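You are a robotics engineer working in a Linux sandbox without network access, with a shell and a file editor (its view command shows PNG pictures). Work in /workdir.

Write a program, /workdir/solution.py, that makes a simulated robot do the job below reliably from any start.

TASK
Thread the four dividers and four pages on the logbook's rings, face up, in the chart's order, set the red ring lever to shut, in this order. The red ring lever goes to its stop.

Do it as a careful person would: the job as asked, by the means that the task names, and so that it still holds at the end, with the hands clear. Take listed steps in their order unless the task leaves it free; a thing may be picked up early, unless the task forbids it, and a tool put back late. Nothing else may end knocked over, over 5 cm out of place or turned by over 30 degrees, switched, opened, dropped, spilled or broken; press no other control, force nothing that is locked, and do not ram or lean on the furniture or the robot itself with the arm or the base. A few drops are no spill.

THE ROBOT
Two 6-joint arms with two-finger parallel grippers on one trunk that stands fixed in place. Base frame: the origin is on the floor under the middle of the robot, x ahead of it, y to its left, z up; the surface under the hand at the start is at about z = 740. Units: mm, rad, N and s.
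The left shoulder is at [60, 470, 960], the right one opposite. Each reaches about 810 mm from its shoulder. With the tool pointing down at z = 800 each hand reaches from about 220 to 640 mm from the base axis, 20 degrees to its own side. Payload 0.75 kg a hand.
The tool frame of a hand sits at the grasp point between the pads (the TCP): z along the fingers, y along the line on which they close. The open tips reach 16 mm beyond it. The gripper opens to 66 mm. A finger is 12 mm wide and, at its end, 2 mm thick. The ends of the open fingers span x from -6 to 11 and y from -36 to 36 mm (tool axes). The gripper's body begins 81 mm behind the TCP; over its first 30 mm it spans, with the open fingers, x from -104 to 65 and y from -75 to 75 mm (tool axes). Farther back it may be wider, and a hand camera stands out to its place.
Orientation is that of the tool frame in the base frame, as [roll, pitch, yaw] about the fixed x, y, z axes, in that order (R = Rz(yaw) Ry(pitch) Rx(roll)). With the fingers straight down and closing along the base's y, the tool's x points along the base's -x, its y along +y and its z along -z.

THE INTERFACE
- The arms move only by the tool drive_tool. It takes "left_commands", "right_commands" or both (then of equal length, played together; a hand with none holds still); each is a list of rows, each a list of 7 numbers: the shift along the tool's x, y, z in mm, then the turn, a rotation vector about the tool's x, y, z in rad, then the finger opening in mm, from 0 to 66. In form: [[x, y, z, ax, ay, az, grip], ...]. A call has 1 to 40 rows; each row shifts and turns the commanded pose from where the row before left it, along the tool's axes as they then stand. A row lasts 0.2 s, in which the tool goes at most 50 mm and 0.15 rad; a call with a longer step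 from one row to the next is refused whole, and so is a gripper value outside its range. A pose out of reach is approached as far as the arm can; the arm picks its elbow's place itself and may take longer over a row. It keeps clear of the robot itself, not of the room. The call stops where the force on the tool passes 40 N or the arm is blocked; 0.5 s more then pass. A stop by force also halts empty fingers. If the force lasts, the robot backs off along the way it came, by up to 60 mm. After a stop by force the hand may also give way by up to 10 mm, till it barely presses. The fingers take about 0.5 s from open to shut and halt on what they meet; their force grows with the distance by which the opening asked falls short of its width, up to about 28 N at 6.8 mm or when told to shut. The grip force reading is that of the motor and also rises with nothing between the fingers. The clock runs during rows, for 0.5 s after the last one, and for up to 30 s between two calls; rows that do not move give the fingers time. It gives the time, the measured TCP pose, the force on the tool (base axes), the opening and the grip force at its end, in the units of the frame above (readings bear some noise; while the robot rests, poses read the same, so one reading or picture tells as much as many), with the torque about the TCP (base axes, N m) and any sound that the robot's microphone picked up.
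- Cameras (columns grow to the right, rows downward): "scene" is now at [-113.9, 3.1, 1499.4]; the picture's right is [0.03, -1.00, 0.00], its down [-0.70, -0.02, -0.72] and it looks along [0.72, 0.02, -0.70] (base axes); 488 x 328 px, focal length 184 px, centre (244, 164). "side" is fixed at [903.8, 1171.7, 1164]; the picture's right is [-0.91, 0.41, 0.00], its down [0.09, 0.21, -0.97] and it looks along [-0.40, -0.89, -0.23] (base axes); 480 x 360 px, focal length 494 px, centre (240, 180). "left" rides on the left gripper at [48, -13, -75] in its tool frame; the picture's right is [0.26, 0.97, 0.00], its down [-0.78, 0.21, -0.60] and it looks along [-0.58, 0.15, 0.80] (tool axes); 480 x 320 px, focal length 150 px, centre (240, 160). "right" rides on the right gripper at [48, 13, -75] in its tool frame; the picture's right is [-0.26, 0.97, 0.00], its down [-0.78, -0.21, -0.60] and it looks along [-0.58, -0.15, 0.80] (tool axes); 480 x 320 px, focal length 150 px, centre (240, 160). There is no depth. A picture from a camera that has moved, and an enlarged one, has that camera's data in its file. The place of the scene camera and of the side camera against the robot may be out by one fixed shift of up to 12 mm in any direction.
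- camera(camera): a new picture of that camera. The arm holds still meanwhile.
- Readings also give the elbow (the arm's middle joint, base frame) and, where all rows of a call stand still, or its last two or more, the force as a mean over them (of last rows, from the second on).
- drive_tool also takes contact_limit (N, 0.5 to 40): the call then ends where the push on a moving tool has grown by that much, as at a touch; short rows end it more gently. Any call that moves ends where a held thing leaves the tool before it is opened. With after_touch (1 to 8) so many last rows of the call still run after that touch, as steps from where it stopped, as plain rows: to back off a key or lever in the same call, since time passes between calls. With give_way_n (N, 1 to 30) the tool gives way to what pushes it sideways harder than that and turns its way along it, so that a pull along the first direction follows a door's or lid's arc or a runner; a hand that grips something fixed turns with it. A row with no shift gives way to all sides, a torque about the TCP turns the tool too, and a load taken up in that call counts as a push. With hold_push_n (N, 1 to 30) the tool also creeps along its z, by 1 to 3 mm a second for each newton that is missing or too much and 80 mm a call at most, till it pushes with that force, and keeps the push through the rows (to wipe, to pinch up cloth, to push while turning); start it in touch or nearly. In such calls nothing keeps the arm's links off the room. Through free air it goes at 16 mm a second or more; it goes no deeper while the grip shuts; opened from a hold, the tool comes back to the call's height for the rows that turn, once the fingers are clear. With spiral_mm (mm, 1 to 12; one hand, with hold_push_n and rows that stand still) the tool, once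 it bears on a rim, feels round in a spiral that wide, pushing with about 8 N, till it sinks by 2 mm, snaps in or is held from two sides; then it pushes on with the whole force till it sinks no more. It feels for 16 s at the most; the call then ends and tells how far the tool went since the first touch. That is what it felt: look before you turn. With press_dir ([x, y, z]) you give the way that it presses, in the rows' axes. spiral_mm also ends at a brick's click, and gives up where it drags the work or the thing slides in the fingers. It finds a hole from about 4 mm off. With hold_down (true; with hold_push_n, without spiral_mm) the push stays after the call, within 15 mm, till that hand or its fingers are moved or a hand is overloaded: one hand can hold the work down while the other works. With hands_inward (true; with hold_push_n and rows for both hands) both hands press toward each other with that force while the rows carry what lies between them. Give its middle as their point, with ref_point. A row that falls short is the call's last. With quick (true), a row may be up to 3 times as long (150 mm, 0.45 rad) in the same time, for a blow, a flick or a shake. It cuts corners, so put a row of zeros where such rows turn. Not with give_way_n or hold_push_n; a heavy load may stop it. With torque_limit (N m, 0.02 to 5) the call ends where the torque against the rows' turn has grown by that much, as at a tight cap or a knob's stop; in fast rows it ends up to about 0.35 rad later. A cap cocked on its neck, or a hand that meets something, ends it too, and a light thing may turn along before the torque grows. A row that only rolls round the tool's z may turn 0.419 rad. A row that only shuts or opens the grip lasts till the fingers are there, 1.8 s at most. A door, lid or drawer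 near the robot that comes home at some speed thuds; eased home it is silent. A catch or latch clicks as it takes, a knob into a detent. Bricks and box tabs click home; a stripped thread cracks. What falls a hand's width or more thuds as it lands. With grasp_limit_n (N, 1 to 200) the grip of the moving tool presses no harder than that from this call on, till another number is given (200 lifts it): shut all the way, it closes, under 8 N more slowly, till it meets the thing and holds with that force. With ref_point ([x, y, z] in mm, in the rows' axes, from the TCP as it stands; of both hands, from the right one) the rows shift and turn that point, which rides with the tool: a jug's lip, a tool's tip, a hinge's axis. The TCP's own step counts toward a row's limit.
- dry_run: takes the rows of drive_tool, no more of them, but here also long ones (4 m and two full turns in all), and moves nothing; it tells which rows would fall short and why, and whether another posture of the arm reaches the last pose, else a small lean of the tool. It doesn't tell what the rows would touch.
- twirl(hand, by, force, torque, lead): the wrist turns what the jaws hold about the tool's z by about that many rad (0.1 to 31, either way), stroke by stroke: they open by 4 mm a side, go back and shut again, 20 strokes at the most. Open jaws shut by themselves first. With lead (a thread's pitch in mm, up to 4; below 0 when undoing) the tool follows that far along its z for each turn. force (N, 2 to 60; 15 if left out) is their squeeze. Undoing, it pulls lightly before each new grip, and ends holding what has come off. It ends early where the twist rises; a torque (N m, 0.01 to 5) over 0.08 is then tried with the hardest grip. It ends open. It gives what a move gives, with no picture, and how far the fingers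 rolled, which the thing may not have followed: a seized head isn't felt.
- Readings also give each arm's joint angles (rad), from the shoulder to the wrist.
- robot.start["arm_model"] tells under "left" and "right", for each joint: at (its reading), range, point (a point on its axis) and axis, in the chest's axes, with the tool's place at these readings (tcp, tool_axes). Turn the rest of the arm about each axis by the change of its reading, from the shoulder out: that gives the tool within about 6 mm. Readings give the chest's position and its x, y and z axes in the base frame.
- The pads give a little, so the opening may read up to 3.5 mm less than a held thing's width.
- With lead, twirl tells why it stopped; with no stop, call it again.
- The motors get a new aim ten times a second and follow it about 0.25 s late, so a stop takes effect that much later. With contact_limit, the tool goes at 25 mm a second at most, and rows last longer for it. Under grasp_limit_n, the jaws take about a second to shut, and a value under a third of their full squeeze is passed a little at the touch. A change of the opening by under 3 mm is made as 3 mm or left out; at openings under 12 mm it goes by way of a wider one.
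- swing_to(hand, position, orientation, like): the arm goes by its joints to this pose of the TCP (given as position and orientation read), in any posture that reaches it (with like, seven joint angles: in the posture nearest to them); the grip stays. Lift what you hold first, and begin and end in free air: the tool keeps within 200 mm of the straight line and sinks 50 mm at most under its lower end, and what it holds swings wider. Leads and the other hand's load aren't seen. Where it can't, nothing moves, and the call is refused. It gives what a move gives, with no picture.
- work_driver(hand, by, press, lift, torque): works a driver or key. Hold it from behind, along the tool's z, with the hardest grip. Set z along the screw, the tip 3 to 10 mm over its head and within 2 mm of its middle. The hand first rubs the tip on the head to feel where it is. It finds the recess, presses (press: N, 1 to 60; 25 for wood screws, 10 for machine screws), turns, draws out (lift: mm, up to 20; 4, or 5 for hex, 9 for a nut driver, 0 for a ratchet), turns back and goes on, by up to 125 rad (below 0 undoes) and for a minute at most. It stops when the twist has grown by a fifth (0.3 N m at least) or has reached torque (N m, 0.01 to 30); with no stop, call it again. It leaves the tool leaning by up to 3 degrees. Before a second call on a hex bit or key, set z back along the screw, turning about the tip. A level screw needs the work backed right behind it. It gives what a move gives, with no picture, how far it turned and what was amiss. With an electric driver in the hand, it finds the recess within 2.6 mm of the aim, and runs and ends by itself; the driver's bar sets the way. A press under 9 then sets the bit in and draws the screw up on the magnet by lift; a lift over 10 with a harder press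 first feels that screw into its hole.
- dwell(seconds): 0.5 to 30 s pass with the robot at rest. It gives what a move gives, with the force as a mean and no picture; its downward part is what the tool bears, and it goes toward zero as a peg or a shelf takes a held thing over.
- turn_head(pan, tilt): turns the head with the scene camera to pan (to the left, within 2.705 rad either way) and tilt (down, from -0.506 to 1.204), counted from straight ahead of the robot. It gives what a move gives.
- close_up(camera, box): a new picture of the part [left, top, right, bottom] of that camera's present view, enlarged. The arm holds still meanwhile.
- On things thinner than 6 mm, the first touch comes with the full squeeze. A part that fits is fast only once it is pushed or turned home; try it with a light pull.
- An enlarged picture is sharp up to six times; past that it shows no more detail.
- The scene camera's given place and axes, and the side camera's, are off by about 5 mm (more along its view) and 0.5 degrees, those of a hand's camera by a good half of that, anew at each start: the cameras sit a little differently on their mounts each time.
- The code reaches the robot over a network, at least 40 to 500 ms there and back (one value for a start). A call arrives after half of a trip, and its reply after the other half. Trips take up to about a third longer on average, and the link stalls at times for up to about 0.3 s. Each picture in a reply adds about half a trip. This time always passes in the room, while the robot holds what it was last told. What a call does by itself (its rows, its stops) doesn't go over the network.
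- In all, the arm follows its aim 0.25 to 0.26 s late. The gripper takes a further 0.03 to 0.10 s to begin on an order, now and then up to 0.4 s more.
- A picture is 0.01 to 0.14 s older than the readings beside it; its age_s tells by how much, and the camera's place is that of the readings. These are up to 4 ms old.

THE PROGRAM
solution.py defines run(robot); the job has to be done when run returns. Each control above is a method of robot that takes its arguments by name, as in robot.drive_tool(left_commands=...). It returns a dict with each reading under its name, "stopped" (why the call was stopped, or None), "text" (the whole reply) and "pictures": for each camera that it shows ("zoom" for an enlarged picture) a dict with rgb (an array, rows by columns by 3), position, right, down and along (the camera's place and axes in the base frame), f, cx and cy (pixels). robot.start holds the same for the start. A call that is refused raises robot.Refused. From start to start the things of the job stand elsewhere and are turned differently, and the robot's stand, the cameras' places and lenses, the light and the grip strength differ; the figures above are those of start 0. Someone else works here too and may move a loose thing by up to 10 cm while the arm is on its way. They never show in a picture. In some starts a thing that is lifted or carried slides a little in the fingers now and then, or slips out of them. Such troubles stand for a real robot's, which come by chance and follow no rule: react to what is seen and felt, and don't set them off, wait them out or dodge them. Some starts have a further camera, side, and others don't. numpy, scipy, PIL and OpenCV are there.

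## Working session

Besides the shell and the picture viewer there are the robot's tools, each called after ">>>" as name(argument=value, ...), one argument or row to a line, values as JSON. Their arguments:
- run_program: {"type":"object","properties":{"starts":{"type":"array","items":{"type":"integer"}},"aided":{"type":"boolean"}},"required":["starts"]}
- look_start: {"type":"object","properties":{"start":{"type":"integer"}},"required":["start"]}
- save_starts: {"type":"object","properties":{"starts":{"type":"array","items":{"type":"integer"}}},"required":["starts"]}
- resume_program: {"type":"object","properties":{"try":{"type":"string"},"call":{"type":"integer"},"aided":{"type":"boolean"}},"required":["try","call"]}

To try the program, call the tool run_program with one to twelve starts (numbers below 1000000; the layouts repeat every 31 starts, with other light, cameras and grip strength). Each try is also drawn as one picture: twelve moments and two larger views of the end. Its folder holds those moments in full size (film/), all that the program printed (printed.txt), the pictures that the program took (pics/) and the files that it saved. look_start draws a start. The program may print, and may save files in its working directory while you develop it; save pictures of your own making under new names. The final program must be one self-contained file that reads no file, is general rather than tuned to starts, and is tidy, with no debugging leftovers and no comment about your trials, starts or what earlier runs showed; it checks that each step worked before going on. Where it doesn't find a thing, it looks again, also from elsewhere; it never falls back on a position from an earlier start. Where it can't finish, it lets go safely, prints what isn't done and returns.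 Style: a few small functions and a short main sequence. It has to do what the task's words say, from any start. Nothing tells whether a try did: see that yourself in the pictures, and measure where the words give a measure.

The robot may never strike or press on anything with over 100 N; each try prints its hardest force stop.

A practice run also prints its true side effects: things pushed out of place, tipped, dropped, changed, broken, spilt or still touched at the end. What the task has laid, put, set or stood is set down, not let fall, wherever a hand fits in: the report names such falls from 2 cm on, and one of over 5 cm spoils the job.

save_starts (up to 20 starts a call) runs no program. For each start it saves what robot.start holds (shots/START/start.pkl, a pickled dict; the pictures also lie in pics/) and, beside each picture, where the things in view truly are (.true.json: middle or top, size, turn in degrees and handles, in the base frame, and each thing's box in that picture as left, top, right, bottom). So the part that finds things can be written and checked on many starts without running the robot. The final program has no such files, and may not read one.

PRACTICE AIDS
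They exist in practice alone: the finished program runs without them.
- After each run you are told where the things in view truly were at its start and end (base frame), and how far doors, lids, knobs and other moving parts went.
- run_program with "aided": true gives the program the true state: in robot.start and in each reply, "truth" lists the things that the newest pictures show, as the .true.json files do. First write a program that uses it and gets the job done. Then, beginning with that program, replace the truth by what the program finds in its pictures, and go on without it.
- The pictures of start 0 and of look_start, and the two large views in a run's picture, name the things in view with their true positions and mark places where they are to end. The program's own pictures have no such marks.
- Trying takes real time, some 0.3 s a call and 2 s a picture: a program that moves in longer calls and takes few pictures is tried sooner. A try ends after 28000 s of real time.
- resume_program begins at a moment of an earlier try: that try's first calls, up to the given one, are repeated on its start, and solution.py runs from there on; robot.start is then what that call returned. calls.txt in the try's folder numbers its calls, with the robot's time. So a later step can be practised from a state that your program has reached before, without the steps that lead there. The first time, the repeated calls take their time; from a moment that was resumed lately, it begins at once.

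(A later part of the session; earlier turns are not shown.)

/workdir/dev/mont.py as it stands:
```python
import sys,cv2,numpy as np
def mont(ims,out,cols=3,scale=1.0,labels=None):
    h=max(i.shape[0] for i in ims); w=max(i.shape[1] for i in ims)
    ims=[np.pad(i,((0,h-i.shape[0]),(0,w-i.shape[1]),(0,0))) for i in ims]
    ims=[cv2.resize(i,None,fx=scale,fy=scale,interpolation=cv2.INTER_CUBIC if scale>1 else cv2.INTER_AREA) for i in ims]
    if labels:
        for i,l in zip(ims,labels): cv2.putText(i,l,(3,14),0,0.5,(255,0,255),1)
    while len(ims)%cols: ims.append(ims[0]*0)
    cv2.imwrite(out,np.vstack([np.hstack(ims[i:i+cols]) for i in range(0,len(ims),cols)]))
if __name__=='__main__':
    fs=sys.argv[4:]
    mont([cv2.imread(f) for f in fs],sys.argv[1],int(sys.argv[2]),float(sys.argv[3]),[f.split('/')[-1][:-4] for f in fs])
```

>>> run_program(
  starts=[932514,38964,130573,342321,102600,371671,590589,392749,828926,259917,101713,662171],
)

```text
start 932514: the program ran to its end; ended at 916 s after 619 calls; force stops 0; side effects: none; picture: runs/057_start932514/film.png
truly, at the start (base frame, mm): blue divider middle [565.0, 286.0, 786.0], turned -91.0 degrees; shut down page middle [380.0, -254.0, 762.0], its own corners [[294.0, -204.0, 761.0], [294.0, -312.0, 762.0], [465.0, -312.0, 762.0], [465.0, -204.0, 762.0]], 100% lying open; green divider middle [558.0, -407.0, 786.0], turned -91.0 degrees; cameras page middle [380.0, 436.0, 762.0], its own corners [[295.0, 486.0, 761.0], [295.0, 378.0, 761.0], [466.0, 378.0, 762.0], [466.0, 486.0, 762.0]], 100% lying open; yellow divider middle [564.0, 455.0, 786.0], turned -87.0 degrees; batteries page middle [380.0, -388.0, 762.0], its own corners [[294.0, -338.0, 761.0], [294.0, -446.0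, 761.0], [465.0, -446.0, 762.0], [465.0, -338.0, 762.0]], 100% lying open; red divider middle [569.0, -247.0, 786.0], turned -91.0 degrees; start up page middle [380.0, 302.0, 762.0], its own corners [[295.0, 352.0, 761.0], [295.0, 244.0, 761.0], [466.0, 244.0, 762.0], [466.0, 352.0, 762.0]], 100% lying open; logbook binder middle [510.0, -64.0, 756.0], turned -88.0 degrees; red ring lever middle [420.0, -3.0, 751.0], turned to 45.0 degrees (shut 0.0, open 45.0); logbook ring bow middle [507.0, 13.0, 774.0], turned to 45.0 degrees (shut 0.0, open 45.0); logbook front cover middle [502.0, 141.0, 741.0], turned to -0.0 degrees (shut 90.0, open 0.0); logbook spine middle [506.0, 39.0, 741.0], turned to -0.0 degrees (shut 90.0, open 0.0)
truly, at the end (base frame, mm): blue divider middle [504.0, -74.0, 744.0], turned -91.0 degrees; shut down page middle [505.0, -70.0, 745.0], its own corners [[421.0, -18.0, 745.0], [419.0, -126.0, 745.0], [590.0, -129.0, 745.0], [592.0, -21.0, 745.0]], 100% lying open; green divider middle [506.0, -74.0, 746.0], turned -91.0 degrees; cameras page middle [505.0, -70.0, 747.0], its own corners [[421.0, -19.0, 747.0], [419.0, -127.0, 747.0], [590.0, -129.0, 747.0], [592.0, -21.0, 747.0]], 100% lying open; yellow divider middle [506.0, -73.0, 748.0], turned -90.0 degrees; batteries page middle [506.0, -70.0, 749.0], its own corners [[421.0, -19.0, 749.0], [420.0, -127.0, 749.0], [591.0, -128.0, 749.0], [592.0, -20.0, 749.0]], 100% lying open; red divider middle [506.0, -75.0, 750.0], turned -88.0 degrees; start up page middle [507.0, -69.0, 751.0], its own corners [[420.0, -21.0, 751.0], [423.0, -129.0, 750.0], [594.0, -124.0, 750.0], [591.0, -16.0, 751.0]], 100% lying open; logbook binder middle [507.0, -62.0, 756.0], turned -88.0 degrees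; red ring lever middle [427.0, 0.0, 761.0], turned to -0.0 degrees (shut 0.0, open 45.0)
truly, parts that move: red ring lever turns from 0 (shut) to 45 (open) degrees: 45 at the start, -0 to 45 on the way, -0 at the end; logbook ring bow turns from 0 (shut) to 45 (open) degrees: 45 at the start, -0 to 45 on the way, -0 at the end; logbook front cover turns from 90 (shut) to 0 (open) degrees: -0 at the start, -0 to 0.7 on the way, -0 at the end; logbook spine turns from 90 (shut) to 0 (open) degrees: -0 at the start, -1 to -0 on the way, -0 at the end; hole punch lever turns from 0 (shut) to 16 (open) degrees: -0 at the start, -0 to -0 on the way, -0 at the end
All eight sheets are on the rings, and the rings are shut.

start 38964: the program ran to its end; ended at 935 s after 590 calls; force stops 0; side effects: none; picture: runs/057_start38964/film.png
truly, at the start (base frame, mm): blue divider middle [555.0, 298.0, 786.0], turned -90.0 degrees; shut down page middle [380.0, -254.0, 762.0], its own corners [[294.0, -204.0, 761.0], [294.0, -312.0, 762.0], [465.0, -312.0, 762.0], [465.0, -204.0, 762.0]], 100% lying open; green divider middle [549.0, -413.0, 786.0], turned -96.0 degrees; cameras page middle [380.0, 436.0, 762.0], its own corners [[295.0, 486.0, 761.0], [295.0, 378.0, 761.0], [466.0, 378.0, 762.0], [466.0, 486.0, 762.0]], 100% lying open; yellow divider middle [566.0, 462.0, 786.0], turned -89.0 degrees; batteries page middle [380.0, -388.0, 762.0], its own corners [[294.0, -338.0, 761.0], [294.0, -446.0, 761.0], [465.0, -446.0, 762.0], [465.0, -338.0, 762.0]], 100% lying open; red divider middle [538.0, -247.0, 786.0], turned -89.0 degrees; start up page middle [380.0, 302.0, 762.0], its own corners [[295.0, 352.0, 761.0], [295.0, 244.0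, 761.0], [466.0, 244.0, 762.0], [466.0, 352.0, 762.0]], 100% lying open; logbook binder middle [452.0, -61.0, 756.0], turned -85.0 degrees; red ring lever middle [360.0, -4.0, 751.0], turned to 45.0 degrees (shut 0.0, open 45.0); logbook ring bow middle [445.0, 16.0, 774.0], turned to 45.0 degrees (shut 0.0, open 45.0); logbook front cover middle [435.0, 144.0, 741.0], turned to -0.0 degrees (shut 90.0, open 0.0); logbook spine middle [443.0, 42.0, 741.0], turned to -0.0 degrees (shut 90.0, open 0.0)
truly, at the end (base frame, mm): blue divider middle [452.0, -73.0, 744.0], turned -85.0 degrees; shut down page middle [449.0, -70.0, 745.0], its own corners [[360.0, -27.0, 745.0], [368.0, -135.0, 745.0], [539.0, -122.0, 745.0], [531.0, -14.0, 745.0]], 100% lying open; green divider middle [450.0, -73.0, 746.0], turned -85.0 degrees; cameras page middle [449.0, -70.0, 747.0], its own corners [[360.0, -27.0, 747.0], [369.0, -135.0, 747.0], [539.0, -121.0, 747.0], [531.0, -14.0, 747.0]], 100% lying open; yellow divider middle [451.0, -75.0, 748.0], turned -85.0 degrees; batteries page middle [449.0, -71.0, 749.0], its own corners [[361.0, -26.0, 749.0], [367.0, -133.0, 749.0], [538.0, -124.0, 749.0], [532.0, -16.0, 749.0]], 100% lying open; red divider middle [451.0, -75.0, 750.0], turned -85.0 degrees; start up page middle [451.0, -72.0, 751.0], its own corners [[361.0, -30.0, 751.0], [371.0, -137.0, 750.0], [541.0, -121.0, 750.0], [531.0, -14.0, 751.0]], 100% lying open; logbook binder middle [450.0, -62.0, 756.0], turned -85.0 degrees; red ring lever middle [366.0, -6.0, 761.0], turned to -0.0 degrees (shut 0.0, open 45.0)
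truly, parts that move: red ring lever turns from 0 (shut) to 45 (open) degrees: 45 at the start, -0 to 45 on the way, -0 at the end; logbook ring bow turns from 0 (shut) to 45 (open) degrees: 45 at the start, -0 to 45 on the way, -0 at the end; logbook front cover turns from 90 (shut) to 0 (open) degrees: -0 at the start, -0.1 to 1.2 on the way, -0 at the end; logbook spine turns from 90 (shut) to 0 (open) degrees: -0 at the start, -1.6 to -0 on the way, -0 at the end; hole punch lever turns from 0 (shut) to 16 (open) degrees: -0 at the start, -0 to -0 on the way, -0 at the end
All eight sheets are on the rings, and the rings are shut.

start 130573: the program ran to its end; ended at 897 s after 563 calls; force stops 0; side effects: none; picture: runs/057_start130573/film.png
truly, at the start (base frame, mm): blue divider middle [564.0, 289.0, 786.0], turned -91.0 degrees; shut down page middle [380.0, -254.0, 762.0], its own corners [[294.0, -204.0, 761.0], [294.0, -312.0, 762.0], [465.0, -312.0, 762.0], [465.0, -204.0, 762.0]], 100% lying open; green divider middle [547.0, -414.0, 786.0], turned -90.0 degrees; cameras page middle [380.0, 436.0, 762.0], its own corners [[295.0, 486.0, 761.0], [295.0, 378.0, 761.0], [466.0, 378.0, 762.0], [466.0, 486.0, 762.0]], 100% lying open; yellow divider middle [547.0, 438.0, 786.0], turned -87.0 degrees; batteries page middle [380.0, -388.0, 762.0], its own corners [[294.0, -338.0, 761.0], [294.0, -446.0, 761.0], [465.0, -446.0, 762.0], [465.0, -338.0, 762.0]], 100% lying open; red divider middle [568.0, -250.0, 786.0], turned -90.0 degrees; start up page middle [380.0, 302.0, 762.0], its own corners [[295.0, 352.0, 761.0], [295.0, 244.0, 761.0], [466.0, 244.0, 762.0], [466.0, 352.0, 762.0]], 100% lying open; logbook binder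 middle [458.0, -73.0, 756.0], turned -97.0 degrees; red ring lever middle [380.0, 1.0, 751.0], turned to 45.0 degrees (shut 0.0, open 45.0); logbook front cover middle [482.0, 131.0, 741.0], turned to -0.0 degrees (shut 90.0, open 0.0); logbook ring bow middle [467.0, 4.0, 774.0], turned to 45.0 degrees (shut 0.0, open 45.0); logbook spine middle [470.0, 30.0, 741.0], turned to -0.0 degrees (shut 90.0, open 0.0); filing chart middle [783.0, 136.0, 873.0], turned -91.0 degrees
truly, at the end (base frame, mm): blue divider middle [456.0, -81.0, 744.0], turned -96.0 degrees; shut down page middle [456.0, -75.0, 745.0], its own corners [[374.0, -19.0, 745.0], [366.0, -126.0, 745.0], [536.0, -140.0, 745.0], [545.0, -32.0, 745.0]], 100% lying open; green divider middle [454.0, -81.0, 746.0], turned -97.0 degrees; cameras page middle [456.0, -76.0, 747.0], its own corners [[375.0, -19.0, 747.0], [366.0, -126.0, 747.0], [536.0, -140.0, 747.0], [545.0, -33.0, 747.0]], 100% lying open; yellow divider middle [455.0, -81.0, 748.0], turned -96.0 degrees; batteries page middle [456.0, -76.0, 749.0], its own corners [[374.0, -21.0, 749.0], [367.0, -129.0, 749.0], [538.0, -140.0, 749.0], [545.0, -32.0, 749.0]], 100% lying open; red divider middle [454.0, -80.0, 750.0], turned -97.0 degrees; start up page middle [453.0, -77.0, 751.0], its own corners [[374.0, -17.0, 750.0], [362.0, -125.0, 750.0], [531.0, -145.0, 751.0], [544.0, -37.0, 751.0]], 100% lying open; logbook binder middle [456.0, -68.0, 756.0], turned -96.0 degrees; red ring lever middle [384.0, 4.0, 761.0], turned to -0.0 degrees (shut 0.0, open 45.0)
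truly, parts that move: red ring lever turns from 0 (shut) to 45 (open) degrees: 45 at the start, -0 to 45 on the way, -0 at the end; logbook front cover turns from 90 (shut) to 0 (open) degrees: -0 at the start, -0 to 1.4 on the way, -0 at the end; logbook ring bow turns from 0 (shut) to 45 (open) degrees: 45 at the start, -0 to 45 on the way, -0 at the end; logbook spine turns from 90 (shut) to 0 (open) degrees: -0 at the start, -1.9 to -0 on the way, -0 at the end; hole punch lever turns from 0 (shut) to 16 (open) degrees: -0 at the start, -0 to -0 on the way, -0 at the end
All eight sheets are on the rings, and the rings are shut.

start 342321: the program ran to its end; ended at 977 s after 657 calls; force stops 0; side effects: none; picture: runs/057_start342321/film.png
truly, at the start (base frame, mm): blue divider middle [571.0, 294.0, 786.0], turned -91.0 degrees; shut down page middle [380.0, -254.0, 762.0], its own corners [[294.0, -204.0, 761.0], [294.0, -312.0, 762.0], [465.0, -312.0, 762.0], [465.0, -204.0, 762.0]], 100% lying open; green divider middle [559.0, -406.0, 786.0], turned -81.0 degrees; cameras page middle [380.0, 436.0, 762.0], its own corners [[295.0, 486.0, 761.0], [295.0, 378.0, 761.0], [466.0, 378.0, 762.0], [466.0, 486.0, 762.0]], 100% lying open; yellow divider middle [557.0, 447.0, 786.0], turned -85.0 degrees; batteries page middle [380.0, -388.0, 762.0], its own corners [[294.0, -338.0, 761.0], [294.0, -446.0, 761.0], [465.0, -446.0, 762.0], [465.0, -338.0, 762.0]], 100% lying open; red divider middle [553.0, -248.0, 786.0], turned -89.0 degrees; start up page middle [380.0, 302.0, 762.0], its own corners [[295.0, 352.0, 761.0], [295.0, 244.0, 761.0], [466.0, 244.0, 762.0], [466.0, 352.0, 762.0]], 100% lying open; logbook binder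 middle [492.0, -67.0, 756.0], turned -99.0 degrees; red ring lever middle [416.0, 9.0, 751.0], turned to 45.0 degrees (shut 0.0, open 45.0); logbook ring bow middle [504.0, 9.0, 774.0], turned to 45.0 degrees (shut 0.0, open 45.0); logbook front cover middle [523.0, 136.0, 741.0], turned to -0.0 degrees (shut 90.0, open 0.0); logbook spine middle [508.0, 34.0, 741.0], turned to -0.0 degrees (shut 90.0, open 0.0)
truly, at the end (base frame, mm): blue divider middle [488.0, -77.0, 744.0], turned -101.0 degrees; shut down page middle [488.0, -72.0, 745.0], its own corners [[416.0, -4.0, 745.0], [392.0, -109.0, 745.0], [558.0, -148.0, 745.0], [582.0, -42.0, 745.0]], 100% lying open; green divider middle [490.0, -79.0, 746.0], turned -100.0 degrees; cameras page middle [487.0, -72.0, 747.0], its own corners [[414.0, -6.0, 747.0], [392.0, -111.0, 747.0], [559.0, -146.0, 747.0], [581.0, -41.0, 747.0]], 100% lying open; yellow divider middle [490.0, -77.0, 748.0], turned -101.0 degrees; batteries page middle [488.0, -73.0, 749.0], its own corners [[414.0, -6.0, 749.0], [392.0, -112.0, 749.0], [560.0, -147.0, 749.0], [582.0, -41.0, 749.0]], 100% lying open; red divider middle [487.0, -77.0, 750.0], turned -101.0 degrees; start up page middle [487.0, -73.0, 751.0], its own corners [[414.0, -6.0, 751.0], [392.0, -111.0, 750.0], [559.0, -147.0, 750.0], [581.0, -41.0, 751.0]], 100% lying open; logbook binder middle [491.0, -65.0, 756.0], turned -101.0 degrees; red ring lever middle [426.0, 13.0, 761.0], turned to -0.0 degrees (shut 0.0, open 45.0)
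truly, parts that move: red ring lever turns from 0 (shut) to 45 (open) degrees: 45 at the start, -0 to 45 on the way, -0 at the end; logbook ring bow turns from 0 (shut) to 45 (open) degrees: 45 at the start, -0 to 45 on the way, -0 at the end; logbook front cover turns from 90 (shut) to 0 (open) degrees: -0 at the start, -0 to 1.7 on the way, -0 at the end; logbook spine turns from 90 (shut) to 0 (open) degrees: -0 at the start, -2.3 to 0.1 on the way, -0 at the end; hole punch lever turns from 0 (shut) to 16 (open) degrees: -0 at the start, -0 to -0 on the way, -0 at the end
A step was broken off, because the fingers do not get round its corner
All eight sheets are on the rings, and the rings are shut.

start 102600: the program ran to its end; ended at 1102 s after 553 calls; force stops 0; side effects: none; picture: runs/057_start102600/film.png
truly, at the start (base frame, mm): blue divider middle [558.0, 232.0, 786.0], turned -86.0 degrees; shut down page middle [380.0, -304.0, 762.0], its own corners [[295.0, -254.0, 761.0], [294.0, -362.0, 762.0], [465.0, -362.0, 762.0], [465.0, -254.0, 762.0]], 100% lying open; green divider middle [555.0, -461.0, 786.0], turned -85.0 degrees; cameras page middle [380.0, 386.0, 762.0], its own corners [[295.0, 436.0, 761.0], [295.0, 328.0, 761.0], [465.0, 328.0, 762.0], [465.0, 436.0, 762.0]], 100% lying open; yellow divider middle [545.0, 391.0, 786.0], turned -95.0 degrees; batteries page middle [380.0, -438.0, 762.0], its own corners [[295.0, -388.0, 761.0], [295.0, -496.0, 761.0], [465.0, -496.0, 762.0], [465.0, -388.0, 762.0]], 100% lying open; red divider middle [568.0, -300.0, 786.0], turned -90.0 degrees; start up page middle [380.0, 252.0, 762.0], its own corners [[295.0, 302.0, 761.0], [295.0, 194.0, 761.0], [465.0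, 194.0, 762.0], [465.0, 302.0, 762.0]], 100% lying open; logbook binder middle [426.0, -118.0, 756.0], turned -81.0 degrees; red ring lever middle [330.0, -69.0, 751.0], turned to 45.0 degrees (shut 0.0, open 45.0); logbook front cover middle [393.0, 85.0, 741.0], turned to -0.0 degrees (shut 90.0, open 0.0); logbook ring bow middle [413.0, -42.0, 774.0], turned to 45.0 degrees (shut 0.0, open 45.0); logbook spine middle [409.0, -16.0, 741.0], turned to -0.0 degrees (shut 90.0, open 0.0); box file middle [805.0, -550.0, 920.0], turned -90.0 degrees
truly, at the end (base frame, mm): blue divider middle [427.0, -128.0, 744.0], turned -80.0 degrees; shut down page middle [424.0, -125.0, 745.0], its own corners [[332.0, -87.0, 745.0], [347.0, -194.0, 745.0], [516.0, -171.0, 745.0], [502.0, -64.0, 745.0]], 100% lying open; green divider middle [427.0, -130.0, 746.0], turned -81.0 degrees; cameras page middle [426.0, -124.0, 747.0], its own corners [[332.0, -90.0, 747.0], [352.0, -196.0, 747.0], [520.0, -165.0, 747.0], [501.0, -59.0, 747.0]], 100% lying open; yellow divider middle [425.0, -128.0, 748.0], turned -82.0 degrees; batteries page middle [427.0, -124.0, 749.0], its own corners [[333.0, -92.0, 749.0], [354.0, -198.0, 749.0], [522.0, -165.0, 749.0], [501.0, -59.0, 749.0]], 100% lying open; red divider middle [426.0, -130.0, 750.0], turned -81.0 degrees; start up page middle [424.0, -126.0, 751.0], its own corners [[332.0, -90.0, 751.0], [349.0, -197.0, 750.0], [518.0, -171.0, 750.0], [501.0, -64.0, 751.0]], 100% lying open; logbook binder middle [424.0, -117.0, 756.0], turned -81.0 degrees; red ring lever middle [336.0, -67.0, 761.0], turned to -0.0 degrees (shut 0.0, open 45.0)
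truly, parts that move: red ring lever turns from 0 (shut) to 45 (open) degrees: 45 at the start, -0 to 45 on the way, -0 at the end; logbook front cover turns from 90 (shut) to 0 (open) degrees: -0 at the start, -0 to 1.1 on the way, -0 at the end; logbook ring bow turns from 0 (shut) to 45 (open) degrees: 45 at the start, -0 to 45 on the way, -0 at the end; logbook spine turns from 90 (shut) to 0 (open) degrees: -0 at the start, -1.4 to -0 on the way, -0 at the end; hole punch lever turns from 0 (shut) to 16 (open) degrees: -0 at the start, -0 to -0 on the way, -0 at the end
All eight sheets are on the rings, and the rings are shut.

start 371671: the program ran to its end; ended at 962 s after 594 calls; force stops 0; side effects: none; picture: runs/057_start371671/film.png
truly, at the start (base frame, mm): blue divider middle [568.0, 290.0, 786.0], turned -90.0 degrees; shut down page middle [380.0, -254.0, 762.0], its own corners [[294.0, -204.0, 761.0], [294.0, -312.0, 762.0], [465.0, -312.0, 762.0], [465.0, -204.0, 762.0]], 100% lying open; green divider middle [549.0, -404.0, 786.0], turned -92.0 degrees; cameras page middle [380.0, 436.0, 762.0], its own corners [[295.0, 486.0, 761.0], [295.0, 378.0, 761.0], [466.0, 378.0, 762.0], [466.0, 486.0, 762.0]], 100% lying open; yellow divider middle [550.0, 443.0, 786.0], turned -97.0 degrees; batteries page middle [380.0, -388.0, 762.0], its own corners [[294.0, -338.0, 761.0], [294.0, -446.0, 761.0], [465.0, -446.0, 762.0], [465.0, -338.0, 762.0]], 100% lying open; red divider middle [568.0, -250.0, 786.0], turned -90.0 degrees; start up page middle [380.0, 302.0, 762.0], its own corners [[295.0, 352.0, 761.0], [295.0, 244.0, 761.0], [466.0, 244.0, 762.0], [466.0, 352.0, 762.0]], 100% lying open; logbook binder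 middle [517.0, -75.0, 756.0], turned -90.0 degrees; red ring lever middle [430.0, -10.0, 751.0], turned to 45.0 degrees (shut 0.0, open 45.0); logbook ring bow middle [517.0, 2.0, 774.0], turned to 45.0 degrees (shut 0.0, open 45.0); logbook front cover middle [517.0, 131.0, 741.0], turned to -0.0 degrees (shut 90.0, open 0.0); logbook spine middle [517.0, 28.0, 741.0], turned to -0.0 degrees (shut 90.0, open 0.0)
truly, at the end (base frame, mm): blue divider middle [516.0, -83.0, 744.0], turned -92.0 degrees; shut down page middle [514.0, -79.0, 745.0], its own corners [[430.0, -26.0, 745.0], [426.0, -133.0, 745.0], [597.0, -140.0, 745.0], [601.0, -33.0, 745.0]], 100% lying open; green divider middle [515.0, -83.0, 746.0], turned -92.0 degrees; cameras page middle [514.0, -79.0, 747.0], its own corners [[431.0, -26.0, 747.0], [426.0, -134.0, 747.0], [597.0, -141.0, 747.0], [602.0, -33.0, 747.0]], 100% lying open; yellow divider middle [515.0, -83.0, 748.0], turned -92.0 degrees; batteries page middle [514.0, -80.0, 749.0], its own corners [[430.0, -27.0, 749.0], [427.0, -135.0, 749.0], [598.0, -140.0, 749.0], [601.0, -32.0, 749.0]], 100% lying open; red divider middle [514.0, -84.0, 750.0], turned -91.0 degrees; start up page middle [516.0, -78.0, 751.0], its own corners [[430.0, -30.0, 751.0], [432.0, -138.0, 750.0], [603.0, -135.0, 750.0], [601.0, -27.0, 751.0]], 100% lying open; logbook binder middle [516.0, -71.0, 756.0], turned -90.0 degrees; red ring lever middle [437.0, -7.0, 761.0], turned to -0.0 degrees (shut 0.0, open 45.0)
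truly, parts that move: red ring lever turns from 0 (shut) to 45 (open) degrees: 45 at the start, -0 to 45 on the way, -0 at the end; logbook ring bow turns from 0 (shut) to 45 (open) degrees: 45 at the start, -0 to 45 on the way, -0 at the end; logbook front cover turns from 90 (shut) to 0 (open) degrees: -0 at the start, -0 to 1.3 on the way, -0 at the end; logbook spine turns from 90 (shut) to 0 (open) degrees: -0 at the start, -1.8 to -0 on the way, -0 at the end; hole punch lever turns from 0 (shut) to 16 (open) degrees: -0 at the start, -0 to -0 on the way, -0 at the end
All eight sheets are on the rings, and the rings are shut.

start 590589: the program ran to its end; ended at 1102 s after 611 calls; force stops 0; side effects: none; picture: runs/057_start590589/film.png
truly, at the start (base frame, mm): blue divider middle [541.0, 300.0, 786.0], turned -90.0 degrees; shut down page middle [380.0, -254.0, 762.0], its own corners [[294.0, -204.0, 761.0], [294.0, -312.0, 762.0], [465.0, -312.0, 762.0], [465.0, -204.0, 762.0]], 100% lying open; green divider middle [548.0, -408.0, 786.0], turned -91.0 degrees; cameras page middle [380.0, 436.0, 762.0], its own corners [[295.0, 486.0, 761.0], [295.0, 378.0, 761.0], [466.0, 378.0, 762.0], [466.0, 486.0, 762.0]], 100% lying open; yellow divider middle [553.0, 458.0, 786.0], turned -93.0 degrees; batteries page middle [380.0, -388.0, 762.0], its own corners [[294.0, -338.0, 761.0], [294.0, -446.0, 761.0], [465.0, -446.0, 762.0], [465.0, -338.0, 762.0]], 100% lying open; red divider middle [568.0, -250.0, 786.0], turned -90.0 degrees; start up page middle [380.0, 302.0, 762.0], its own corners [[295.0, 352.0, 761.0], [295.0, 244.0, 761.0], [466.0, 244.0, 762.0], [466.0, 352.0, 762.0]], 100% lying open; logbook binder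 middle [480.0, -75.0, 756.0], turned -84.0 degrees; red ring lever middle [387.0, -21.0, 751.0], turned to 45.0 degrees (shut 0.0, open 45.0); logbook front cover middle [458.0, 129.0, 741.0], turned to -0.0 degrees (shut 90.0, open 0.0); logbook ring bow middle [472.0, 1.0, 774.0], turned to 45.0 degrees (shut 0.0, open 45.0); logbook spine middle [469.0, 27.0, 741.0], turned to -0.0 degrees (shut 90.0, open 0.0)
truly, at the end (base frame, mm): blue divider middle [480.0, -84.0, 744.0], turned -85.0 degrees; shut down page middle [477.0, -80.0, 745.0], its own corners [[389.0, -36.0, 745.0], [396.0, -144.0, 745.0], [566.0, -133.0, 745.0], [559.0, -25.0, 745.0]], 100% lying open; green divider middle [481.0, -85.0, 746.0], turned -85.0 degrees; cameras page middle [478.0, -80.0, 747.0], its own corners [[389.0, -37.0, 747.0], [398.0, -145.0, 747.0], [568.0, -131.0, 747.0], [560.0, -24.0, 747.0]], 100% lying open; yellow divider middle [481.0, -83.0, 748.0], turned -83.0 degrees; batteries page middle [478.0, -80.0, 749.0], its own corners [[389.0, -37.0, 749.0], [397.0, -144.0, 749.0], [567.0, -132.0, 748.0], [560.0, -24.0, 749.0]], 100% lying open; red divider middle [478.0, -85.0, 750.0], turned -84.0 degrees; start up page middle [478.0, -81.0, 751.0], its own corners [[388.0, -38.0, 751.0], [398.0, -146.0, 750.0], [568.0, -131.0, 750.0], [559.0, -24.0, 751.0]], 100% lying open; logbook binder middle [478.0, -72.0, 756.0], turned -84.0 degrees; red ring lever middle [393.0, -17.0, 761.0], turned to -0.0 degrees (shut 0.0, open 45.0)
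truly, parts that move: red ring lever turns from 0 (shut) to 45 (open) degrees: 45 at the start, -0 to 45 on the way, -0 at the end; logbook front cover turns from 90 (shut) to 0 (open) degrees: -0 at the start, -0 to 0.9 on the way, -0 at the end; logbook ring bow turns from 0 (shut) to 45 (open) degrees: 45 at the start, -0 to 45 on the way, -0 at the end; logbook spine turns from 90 (shut) to 0 (open) degrees: -0 at the start, -1.2 to -0 on the way, -0 at the end; hole punch lever turns from 0 (shut) to 16 (open) degrees: -0 at the start, -0 to -0 on the way, -0 at the end
All eight sheets are on the rings, and the rings are shut.

start 392749: the program ran to its end; ended at 1070 s after 576 calls; force stops 0; side effects: none; picture: runs/057_start392749/film.png
truly, at the start (base frame, mm): blue divider middle [548.0, 171.0, 786.0], turned -85.0 degrees; shut down page middle [380.0, -354.0, 762.0], its own corners [[294.0, -304.0, 761.0], [294.0, -412.0, 762.0], [465.0, -412.0, 762.0], [465.0, -304.0, 762.0]], 100% lying open; green divider middle [545.0, -516.0, 786.0], turned -88.0 degrees; cameras page middle [380.0, 336.0, 762.0], its own corners [[295.0, 386.0, 761.0], [295.0, 278.0, 761.0], [466.0, 278.0, 762.0], [466.0, 386.0, 762.0]], 100% lying open; yellow divider middle [560.0, 341.0, 786.0], turned -96.0 degrees; batteries page middle [380.0, -488.0, 762.0], its own corners [[294.0, -438.0, 761.0], [294.0, -546.0, 761.0], [465.0, -546.0, 762.0], [465.0, -438.0, 762.0]], 100% lying open; red divider middle [568.0, -350.0, 786.0], turned -90.0 degrees; start up page middle [380.0, 202.0, 762.0], its own corners [[295.0, 252.0, 761.0], [295.0, 144.0, 761.0], [466.0, 144.0, 762.0], [466.0, 252.0, 762.0]], 100% lying open; logbook binder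 middle [418.0, -182.0, 756.0], turned -91.0 degrees; red ring lever middle [333.0, -116.0, 751.0], turned to 45.0 degrees (shut 0.0, open 45.0); logbook front cover middle [423.0, 23.0, 741.0], turned to -0.0 degrees (shut 90.0, open 0.0); logbook ring bow middle [420.0, -105.0, 774.0], turned to 45.0 degrees (shut 0.0, open 45.0); logbook spine middle [420.0, -79.0, 741.0], turned to -0.0 degrees (shut 90.0, open 0.0)
truly, at the end (base frame, mm): blue divider middle [418.0, -192.0, 744.0], turned -92.0 degrees; shut down page middle [420.0, -189.0, 745.0], its own corners [[334.0, -140.0, 745.0], [335.0, -248.0, 745.0], [506.0, -246.0, 745.0], [505.0, -138.0, 745.0]], 100% lying open; green divider middle [418.0, -193.0, 746.0], turned -93.0 degrees; cameras page middle [418.0, -188.0, 747.0], its own corners [[333.0, -137.0, 747.0], [332.0, -245.0, 747.0], [503.0, -247.0, 747.0], [504.0, -139.0, 747.0]], 100% lying open; yellow divider middle [416.0, -192.0, 748.0], turned -93.0 degrees; batteries page middle [417.0, -188.0, 749.0], its own corners [[333.0, -136.0, 749.0], [330.0, -243.0, 749.0], [501.0, -248.0, 749.0], [504.0, -140.0, 749.0]], 100% lying open; red divider middle [417.0, -193.0, 750.0], turned -93.0 degrees; start up page middle [416.0, -189.0, 751.0], its own corners [[332.0, -135.0, 751.0], [328.0, -243.0, 750.0], [499.0, -250.0, 750.0], [503.0, -142.0, 751.0]], 100% lying open; logbook binder middle [418.0, -181.0, 756.0], turned -91.0 degrees; red ring lever middle [341.0, -115.0, 761.0], turned to -0.0 degrees (shut 0.0, open 45.0); logbook ring bow middle [419.0, -127.0, 775.0], turned to -0.0 degrees (shut 0.0, open 45.0)
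truly, parts that move: red ring lever turns from 0 (shut) to 45 (open) degrees: 45 at the start, -0 to 45 on the way, -0 at the end; logbook front cover turns from 90 (shut) to 0 (open) degrees: -0 at the start, -0 to 1.3 on the way, -0 at the end; logbook ring bow turns from 0 (shut) to 45 (open) degrees: 45 at the start, -0 to 45 on the way, -0 at the end; logbook spine turns from 90 (shut) to 0 (open) degrees: -0 at the start, -1.7 to -0 on the way, -0 at the end; hole punch lever turns from 0 (shut) to 16 (open) degrees: -0 at the start, -0 to -0 on the way, -0 at the end
All eight sheets are on the rings, and the rings are shut.

start 828926: the program ran to its end; ended at 992 s after 589 calls; force stops 0; side effects: none; picture: runs/057_start828926/film.png
truly, at the start (base frame, mm): blue divider middle [510.0, 231.0, 786.0], turned -83.0 degrees; shut down page middle [330.0, -304.0, 762.0], its own corners [[244.0, -254.0, 761.0], [244.0, -362.0, 762.0], [415.0, -362.0, 762.0], [415.0, -254.0, 762.0]], 100% lying open; green divider middle [507.0, -453.0, 786.0], turned -92.0 degrees; cameras page middle [330.0, 386.0, 762.0], its own corners [[245.0, 436.0, 761.0], [245.0, 328.0, 761.0], [416.0, 328.0, 762.0], [416.0, 436.0, 762.0]], 100% lying open; yellow divider middle [512.0, 400.0, 786.0], turned -89.0 degrees; batteries page middle [330.0, -438.0, 762.0], its own corners [[244.0, -388.0, 761.0], [244.0, -496.0, 761.0], [415.0, -496.0, 762.0], [415.0, -388.0, 762.0]], 100% lying open; red divider middle [506.0, -287.0, 786.0], turned -86.0 degrees; start up page middle [330.0, 252.0, 762.0], its own corners [[245.0, 302.0, 761.0], [245.0, 194.0, 761.0], [416.0, 194.0, 762.0], [416.0, 302.0, 762.0]], 100% lying open; logbook binder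 middle [440.0, -111.0, 756.0], turned -88.0 degrees; red ring lever middle [351.0, -51.0, 751.0], turned to 45.0 degrees (shut 0.0, open 45.0); logbook ring bow middle [437.0, -35.0, 774.0], turned to 45.0 degrees (shut 0.0, open 45.0); logbook front cover middle [432.0, 94.0, 741.0], turned to -0.0 degrees (shut 90.0, open 0.0); logbook spine middle [436.0, -9.0, 741.0], turned to -0.0 degrees (shut 90.0, open 0.0); filing chart middle [753.0, -97.0, 873.0], turned -88.0 degrees; box file middle [755.0, -550.0, 920.0], turned -90.0 degrees
truly, at the end (base frame, mm): blue divider middle [439.0, -119.0, 744.0], turned -89.0 degrees; shut down page middle [438.0, -116.0, 745.0], its own corners [[353.0, -66.0, 745.0], [354.0, -174.0, 745.0], [524.0, -173.0, 745.0], [524.0, -65.0, 745.0]], 100% lying open; green divider middle [439.0, -120.0, 746.0], turned -89.0 degrees; cameras page middle [438.0, -116.0, 747.0], its own corners [[352.0, -67.0, 747.0], [354.0, -175.0, 747.0], [525.0, -172.0, 747.0], [523.0, -64.0, 747.0]], 100% lying open; yellow divider middle [439.0, -119.0, 748.0], turned -88.0 degrees; batteries page middle [439.0, -116.0, 749.0], its own corners [[353.0, -67.0, 749.0], [354.0, -175.0, 749.0], [525.0, -173.0, 749.0], [524.0, -65.0, 749.0]], 100% lying open; red divider middle [438.0, -120.0, 750.0], turned -88.0 degrees; start up page middle [442.0, -115.0, 751.0], its own corners [[352.0, -73.0, 751.0], [362.0, -181.0, 750.0], [532.0, -165.0, 750.0], [522.0, -57.0, 751.0]], 100% lying open; logbook binder middle [440.0, -107.0, 756.0], turned -87.0 degrees; red ring lever middle [359.0, -47.0, 761.0], turned to -0.0 degrees (shut 0.0, open 45.0); box file middle [755.0, -550.0, 920.0], turned -90.0 degrees
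truly, parts that move: red ring lever turns from 0 (shut) to 45 (open) degrees: 45 at the start, -0 to 45 on the way, -0 at the end; logbook ring bow turns from 0 (shut) to 45 (open) degrees: 45 at the start, -0 to 45 on the way, -0 at the end; logbook front cover turns from 90 (shut) to 0 (open) degrees: -0 at the start, -0 to 1.8 on the way, -0 at the end; logbook spine turns from 90 (shut) to 0 (open) degrees: -0 at the start, -2.4 to -0 on the way, -0 at the end; hole punch lever turns from 0 (shut) to 16 (open) degrees: -0 at the start, -0 to -0 on the way, -0 at the end
All eight sheets are on the rings, and the rings are shut.

start 259917: the program ran to its end; ended at 156 s after 149 calls; force stops 0; side effects: none; picture: runs/057_start259917/film.png
truly, at the start (base frame, mm): blue divider middle [568.0, 240.0, 786.0], turned -90.0 degrees; shut down page middle [380.0, -304.0, 762.0], its own corners [[294.0, -254.0, 761.0], [294.0, -362.0, 762.0], [465.0, -362.0, 762.0], [465.0, -254.0, 762.0]], 100% lying open; green divider middle [557.0, -461.0, 786.0], turned -86.0 degrees; cameras page middle [380.0, 386.0, 762.0], its own corners [[295.0, 436.0, 761.0], [295.0, 328.0, 761.0], [466.0, 328.0, 762.0], [466.0, 436.0, 762.0]], 100% lying open; yellow divider middle [549.0, 395.0, 786.0], turned -82.0 degrees; batteries page middle [380.0, -438.0, 762.0], its own corners [[294.0, -388.0, 761.0], [294.0, -496.0, 761.0], [465.0, -496.0, 762.0], [465.0, -388.0, 762.0]], 100% lying open; red divider middle [568.0, -300.0, 786.0], turned -90.0 degrees; start up page middle [380.0, 252.0, 762.0], its own corners [[295.0, 302.0, 761.0], [295.0, 194.0, 761.0], [466.0, 194.0, 762.0], [466.0, 302.0, 762.0]], 100% lying open; logbook binder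 middle [485.0, -135.0, 756.0], turned -89.0 degrees; red ring lever middle [397.0, -73.0, 751.0], turned to 45.0 degrees (shut 0.0, open 45.0); logbook ring bow middle [483.0, -58.0, 774.0], turned to 45.0 degrees (shut 0.0, open 45.0); logbook spine middle [482.0, -32.0, 741.0], turned to -0.0 degrees (shut 90.0, open 0.0); logbook front cover middle [480.0, 71.0, 741.0], turned to -0.0 degrees (shut 90.0, open 0.0); filing chart middle [793.0, -124.0, 873.0], turned -83.0 degrees
truly, at the end (base frame, mm): blue divider middle [508.0, -150.0, 761.0], turned -65.0 degrees; shut down page middle [380.0, -304.0, 762.0], its own corners [[294.0, -254.0, 761.0], [294.0, -362.0, 762.0], [465.0, -362.0, 762.0], [465.0, -254.0, 762.0]], 100% lying open; green divider middle [557.0, -461.0, 786.0], turned -86.0 degrees; cameras page middle [380.0, 386.0, 762.0], its own corners [[295.0, 436.0, 761.0], [295.0, 328.0, 761.0], [466.0, 328.0, 762.0], [466.0, 436.0, 762.0]], 100% lying open; yellow divider middle [549.0, 395.0, 786.0], turned -82.0 degrees; batteries page middle [380.0, -438.0, 762.0], its own corners [[294.0, -388.0, 761.0], [294.0, -496.0, 761.0], [465.0, -496.0, 762.0], [465.0, -388.0, 762.0]], 100% lying open; red divider middle [568.0, -300.0, 786.0], turned -90.0 degrees; start up page middle [380.0, 252.0, 762.0], its own corners [[295.0, 302.0, 761.0], [295.0, 194.0, 761.0], [466.0, 194.0, 762.0], [466.0, 302.0, 762.0]], 100% lying open; logbook binder middle [485.0, -135.0, 756.0], turned -89.0 degrees; red ring lever middle [397.0, -73.0, 751.0], turned to 45.0 degrees (shut 0.0, open 45.0)
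truly, parts that move: red ring lever turns from 0 (shut) to 45 (open) degrees: 45 at the start, 45 to 45 on the way, 45 at the end; logbook ring bow turns from 0 (shut) to 45 (open) degrees: 45 at the start, 45 to 45 on the way, 45 at the end; logbook spine turns from 90 (shut) to 0 (open) degrees: -0 at the start, -0 to -0 on the way, -0 at the end; logbook front cover turns from 90 (shut) to 0 (open) degrees: -0 at the start, -0 to -0 on the way, -0 at the end; hole punch lever turns from 0 (shut) to 16 (open) degrees: -0 at the start, -0 to -0 on the way, -0 at the end
A step was broken off, because the right arm was stopped: stopped in row 13 (right hand): the held thing left the tool; the commanded pose is now the measured one
A step was broken off, because the blue divider is not to be seen
A step was broken off, because the blue divider is not to be seen
A step was broken off, because the blue divider is not to be seen
A step was broken off, because the blue divider is not to be seen
Stopped, because a step failed again and again. Not done: the blue divider, the blue page, the green divider, the green page, the yellow divider, the yellow page, the red divider, the red page, the ring lever.

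start 101713: the program ran to its end; ended at 863 s after 578 calls; force stops 0; side effects: none; picture: runs/057_start101713/film.png
truly, at the start (base frame, mm): blue divider middle [564.0, 280.0, 786.0], turned -93.0 degrees; shut down page middle [380.0, -254.0, 762.0], its own corners [[295.0, -204.0, 761.0], [294.0, -312.0, 762.0], [465.0, -312.0, 762.0], [465.0, -204.0, 762.0]], 100% lying open; green divider middle [549.0, -411.0, 786.0], turned -92.0 degrees; cameras page middle [380.0, 436.0, 762.0], its own corners [[295.0, 486.0, 761.0], [295.0, 378.0, 761.0], [465.0, 378.0, 762.0], [465.0, 486.0, 762.0]], 100% lying open; yellow divider middle [566.0, 442.0, 786.0], turned -94.0 degrees; batteries page middle [380.0, -388.0, 762.0], its own corners [[295.0, -338.0, 761.0], [295.0, -446.0, 761.0], [465.0, -446.0, 762.0], [465.0, -338.0, 762.0]], 100% lying open; red divider middle [560.0, -251.0, 786.0], turned -90.0 degrees; start up page middle [380.0, 302.0, 762.0], its own corners [[295.0, 352.0, 761.0], [295.0, 244.0, 761.0], [465.0, 244.0, 762.0], [465.0, 352.0, 762.0]], 100% lying open; logbook binder middle [459.0, -68.0, 756.0], turned -94.0 degrees; red ring lever middle [377.0, 1.0, 751.0], turned to 45.0 degrees (shut 0.0, open 45.0); logbook ring bow middle [464.0, 9.0, 774.0], turned to 45.0 degrees (shut 0.0, open 45.0); logbook front cover middle [472.0, 137.0, 741.0], turned to -0.0 degrees (shut 90.0, open 0.0); logbook spine middle [466.0, 35.0, 741.0], turned to -0.0 degrees (shut 90.0, open 0.0)
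truly, at the end (base frame, mm): blue divider middle [459.0, -77.0, 744.0], turned -94.0 degrees; shut down page middle [457.0, -72.0, 745.0], its own corners [[376.0, -15.0, 745.0], [367.0, -122.0, 745.0], [537.0, -137.0, 745.0], [546.0, -29.0, 745.0]], 100% lying open; green divider middle [460.0, -78.0, 746.0], turned -94.0 degrees; cameras page middle [456.0, -73.0, 747.0], its own corners [[375.0, -15.0, 747.0], [366.0, -123.0, 747.0], [536.0, -138.0, 747.0], [546.0, -30.0, 747.0]], 100% lying open; yellow divider middle [458.0, -76.0, 748.0], turned -94.0 degrees; batteries page middle [458.0, -74.0, 749.0], its own corners [[376.0, -18.0, 749.0], [369.0, -126.0, 749.0], [540.0, -137.0, 749.0], [547.0, -29.0, 749.0]], 100% lying open; red divider middle [460.0, -78.0, 750.0], turned -93.0 degrees; start up page middle [458.0, -74.0, 751.0], its own corners [[376.0, -19.0, 751.0], [369.0, -126.0, 750.0], [539.0, -137.0, 750.0], [546.0, -30.0, 751.0]], 100% lying open; logbook binder middle [459.0, -64.0, 756.0], turned -94.0 degrees; red ring lever middle [384.0, 4.0, 761.0], turned to -0.0 degrees (shut 0.0, open 45.0)
truly, parts that move: red ring lever turns from 0 (shut) to 45 (open) degrees: 45 at the start, -0 to 45 on the way, -0 at the end; logbook ring bow turns from 0 (shut) to 45 (open) degrees: 45 at the start, -0 to 45 on the way, -0 at the end; logbook front cover turns from 90 (shut) to 0 (open) degrees: -0 at the start, -0 to 0.3 on the way, -0 at the end; logbook spine turns from 90 (shut) to 0 (open) degrees: -0 at the start, -0.5 to -0 on the way, -0 at the end; hole punch lever turns from 0 (shut) to 16 (open) degrees: -0 at the start, -0 to -0 on the way, -0 at the end
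All eight sheets are on the rings, and the rings are shut.

start 662171: the program ran to its end; ended at 910 s after 583 calls; force stops 0; side effects: none; picture: runs/057_start662171/film.png
truly, at the start (base frame, mm): blue divider middle [552.0, 300.0, 786.0], turned -91.0 degrees; shut down page middle [380.0, -254.0, 762.0], its own corners [[294.0, -204.0, 761.0], [294.0, -312.0, 762.0], [465.0, -312.0, 762.0], [465.0, -204.0, 762.0]], 100% lying open; green divider middle [569.0, -391.0, 786.0], turned -91.0 degrees; cameras page middle [380.0, 436.0, 762.0], its own corners [[295.0, 486.0, 761.0], [295.0, 378.0, 761.0], [466.0, 378.0, 762.0], [466.0, 486.0, 762.0]], 100% lying open; yellow divider middle [543.0, 456.0, 786.0], turned -85.0 degrees; batteries page middle [380.0, -388.0, 762.0], its own corners [[294.0, -338.0, 761.0], [294.0, -446.0, 761.0], [465.0, -446.0, 762.0], [465.0, -338.0, 762.0]], 100% lying open; red divider middle [553.0, -243.0, 786.0], turned -91.0 degrees; start up page middle [380.0, 302.0, 762.0], its own corners [[295.0, 352.0, 761.0], [295.0, 244.0, 761.0], [466.0, 244.0, 762.0], [466.0, 352.0, 762.0]], 100% lying open; logbook binder middle [457.0, -63.0, 756.0], turned -95.0 degrees; red ring lever middle [376.0, 9.0, 751.0], turned to 45.0 degrees (shut 0.0, open 45.0); logbook front cover middle [476.0, 142.0, 741.0], turned to -0.0 degrees (shut 90.0, open 0.0); logbook ring bow middle [464.0, 14.0, 774.0], turned to 45.0 degrees (shut 0.0, open 45.0); logbook spine middle [466.0, 40.0, 741.0], turned to -0.0 degrees (shut 90.0, open 0.0)
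truly, at the end (base frame, mm): blue divider middle [459.0, -71.0, 744.0], turned -95.0 degrees; shut down page middle [457.0, -67.0, 745.0], its own corners [[376.0, -10.0, 745.0], [366.0, -117.0, 745.0], [537.0, -132.0, 745.0], [546.0, -24.0, 745.0]], 100% lying open; green divider middle [458.0, -72.0, 746.0], turned -95.0 degrees; cameras page middle [456.0, -67.0, 747.0], its own corners [[375.0, -10.0, 747.0], [366.0, -118.0, 747.0], [536.0, -132.0, 748.0], [545.0, -24.0, 747.0]], 100% lying open; yellow divider middle [459.0, -72.0, 748.0], turned -94.0 degrees; batteries page middle [456.0, -66.0, 749.0], its own corners [[377.0, -7.0, 747.0], [365.0, -114.0, 749.0], [535.0, -134.0, 748.0], [547.0, -26.0, 749.0]], 100% lying open; red divider middle [460.0, -71.0, 750.0], turned -94.0 degrees; start up page middle [459.0, -68.0, 751.0], its own corners [[378.0, -11.0, 752.0], [369.0, -118.0, 751.0], [539.0, -132.0, 750.0], [548.0, -25.0, 751.0]], 100% lying open; logbook binder middle [458.0, -59.0, 756.0], turned -95.0 degrees; red ring lever middle [385.0, 11.0, 761.0], turned to -0.0 degrees (shut 0.0, open 45.0)
truly, parts that move: red ring lever turns from 0 (shut) to 45 (open) degrees: 45 at the start, -0 to 45 on the way, -0 at the end; logbook front cover turns from 90 (shut) to 0 (open) degrees: -0 at the start, -0 to 1.8 on the way, -0 at the end; logbook ring bow turns from 0 (shut) to 45 (open) degrees: 45 at the start, -0 to 45 on the way, -0 at the end; logbook spine turns from 90 (shut) to 0 (open) degrees: -0 at the start, -1.9 to -0 on the way, -0 at the end; hole punch lever turns from 0 (shut) to 16 (open) degrees: -0 at the start, -0 to -0 on the way, -0 at the end
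All eight sheets are on the rings, and the rings are shut.
```

```bash
cd /workdir; sed -n 20,75p runs/057_start259917/calls.txt | cut -c1-110; cat dev/z.py dev/pics.py
```

```text
20 22.1 s close_up
21 23.3 s turn_head
22 23.4 s close_up
23 28.5 s dry_run
24 33.3 s drive_tool
25 33.4 s camera
26 35.2 s drive_tool
27 35.3 s camera
28 38.0 s drive_tool
29 39.4 s drive_tool
30 40.8 s drive_tool
31 42.5 s drive_tool
32 43.9 s drive_tool
33 45.5 s drive_tool
34 46.9 s drive_tool
35 48.1 s drive_tool
36 51.2 s drive_tool
37 53.6 s drive_tool
38 57.8 s drive_tool
39 57.9 s camera
40 58.8 s camera
41 59.6 s close_up
42 63.3 s drive_tool
43 64.7 s drive_tool
44 66.1 s drive_tool
45 67.5 s drive_tool
46 68.9 s drive_tool
47 70.1 s drive_tool
48 73.3 s drive_tool
49 74.6 s drive_tool
50 77.8 s drive_tool
51 78.6 s swing_to
52 79.8 s drive_tool
53 81.2 s drive_tool
54 84.1 s drive_tool
55 84.9 s swing_to
56 85.0 s close_up
57 85.3 s close_up
58 86.5 s turn_head
59 86.6 s close_up
60 87.8 s turn_head
61 88.4 s close_up
62 88.6 s close_up
63 90.1 s turn_head
64 90.2 s close_up
65 91.7 s turn_head
66 92.3 s close_up
67 92.5 s close_up
68 94.0 s turn_head
69 94.1 s close_up
70 95.5 s turn_head
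71 96.2 s close_up
72 96.4 s close_up
73 97.7 s drive_tool
74 98.6 s drive_tool
75 99.4 s swing_to
# z.py RUN cols scale calls... : enlarged pictures of a final-file run
import sys,cv2,numpy as np; sys.path.insert(0,'dev')
from pics import index
from mont import mont
calls,zc,zs=index(sys.argv[1]); ns=[int(a) for a in sys.argv[4:]]
mont([(255*(cv2.imread(zs[zc.index(n)])/255.)**.8).astype(np.uint8) for n in ns],'/tmp/a.png',int(sys.argv[2]),float(sys.argv[3]),list(map(str,ns)))
# pics.py RUN : list the program's own camera pictures by call number (final-file runs)
import sys,glob,json,numpy as np
def index(run):
    calls=[l.split() for l in open(f'runs/{run}/calls.txt') if l[0].isdigit()]
    zc=[int(c[0]) for c in calls if c[3]=='close_up']
    zs=sorted(glob.glob(f'runs/{run}/pics/*_zoom.png'),key=lambda p:int(p.split('/')[-1].split('_')[0]))
    return calls,zc,zs
if __name__=='__main__':
    calls,zc,zs=index(sys.argv[1]); print(len(zc),len(zs))
    print(' '.join(c[0]+c[3][:2] for c in calls[int(sys.argv[2]):int(sys.argv[3])] if c[3]!='drive_tool'))
```

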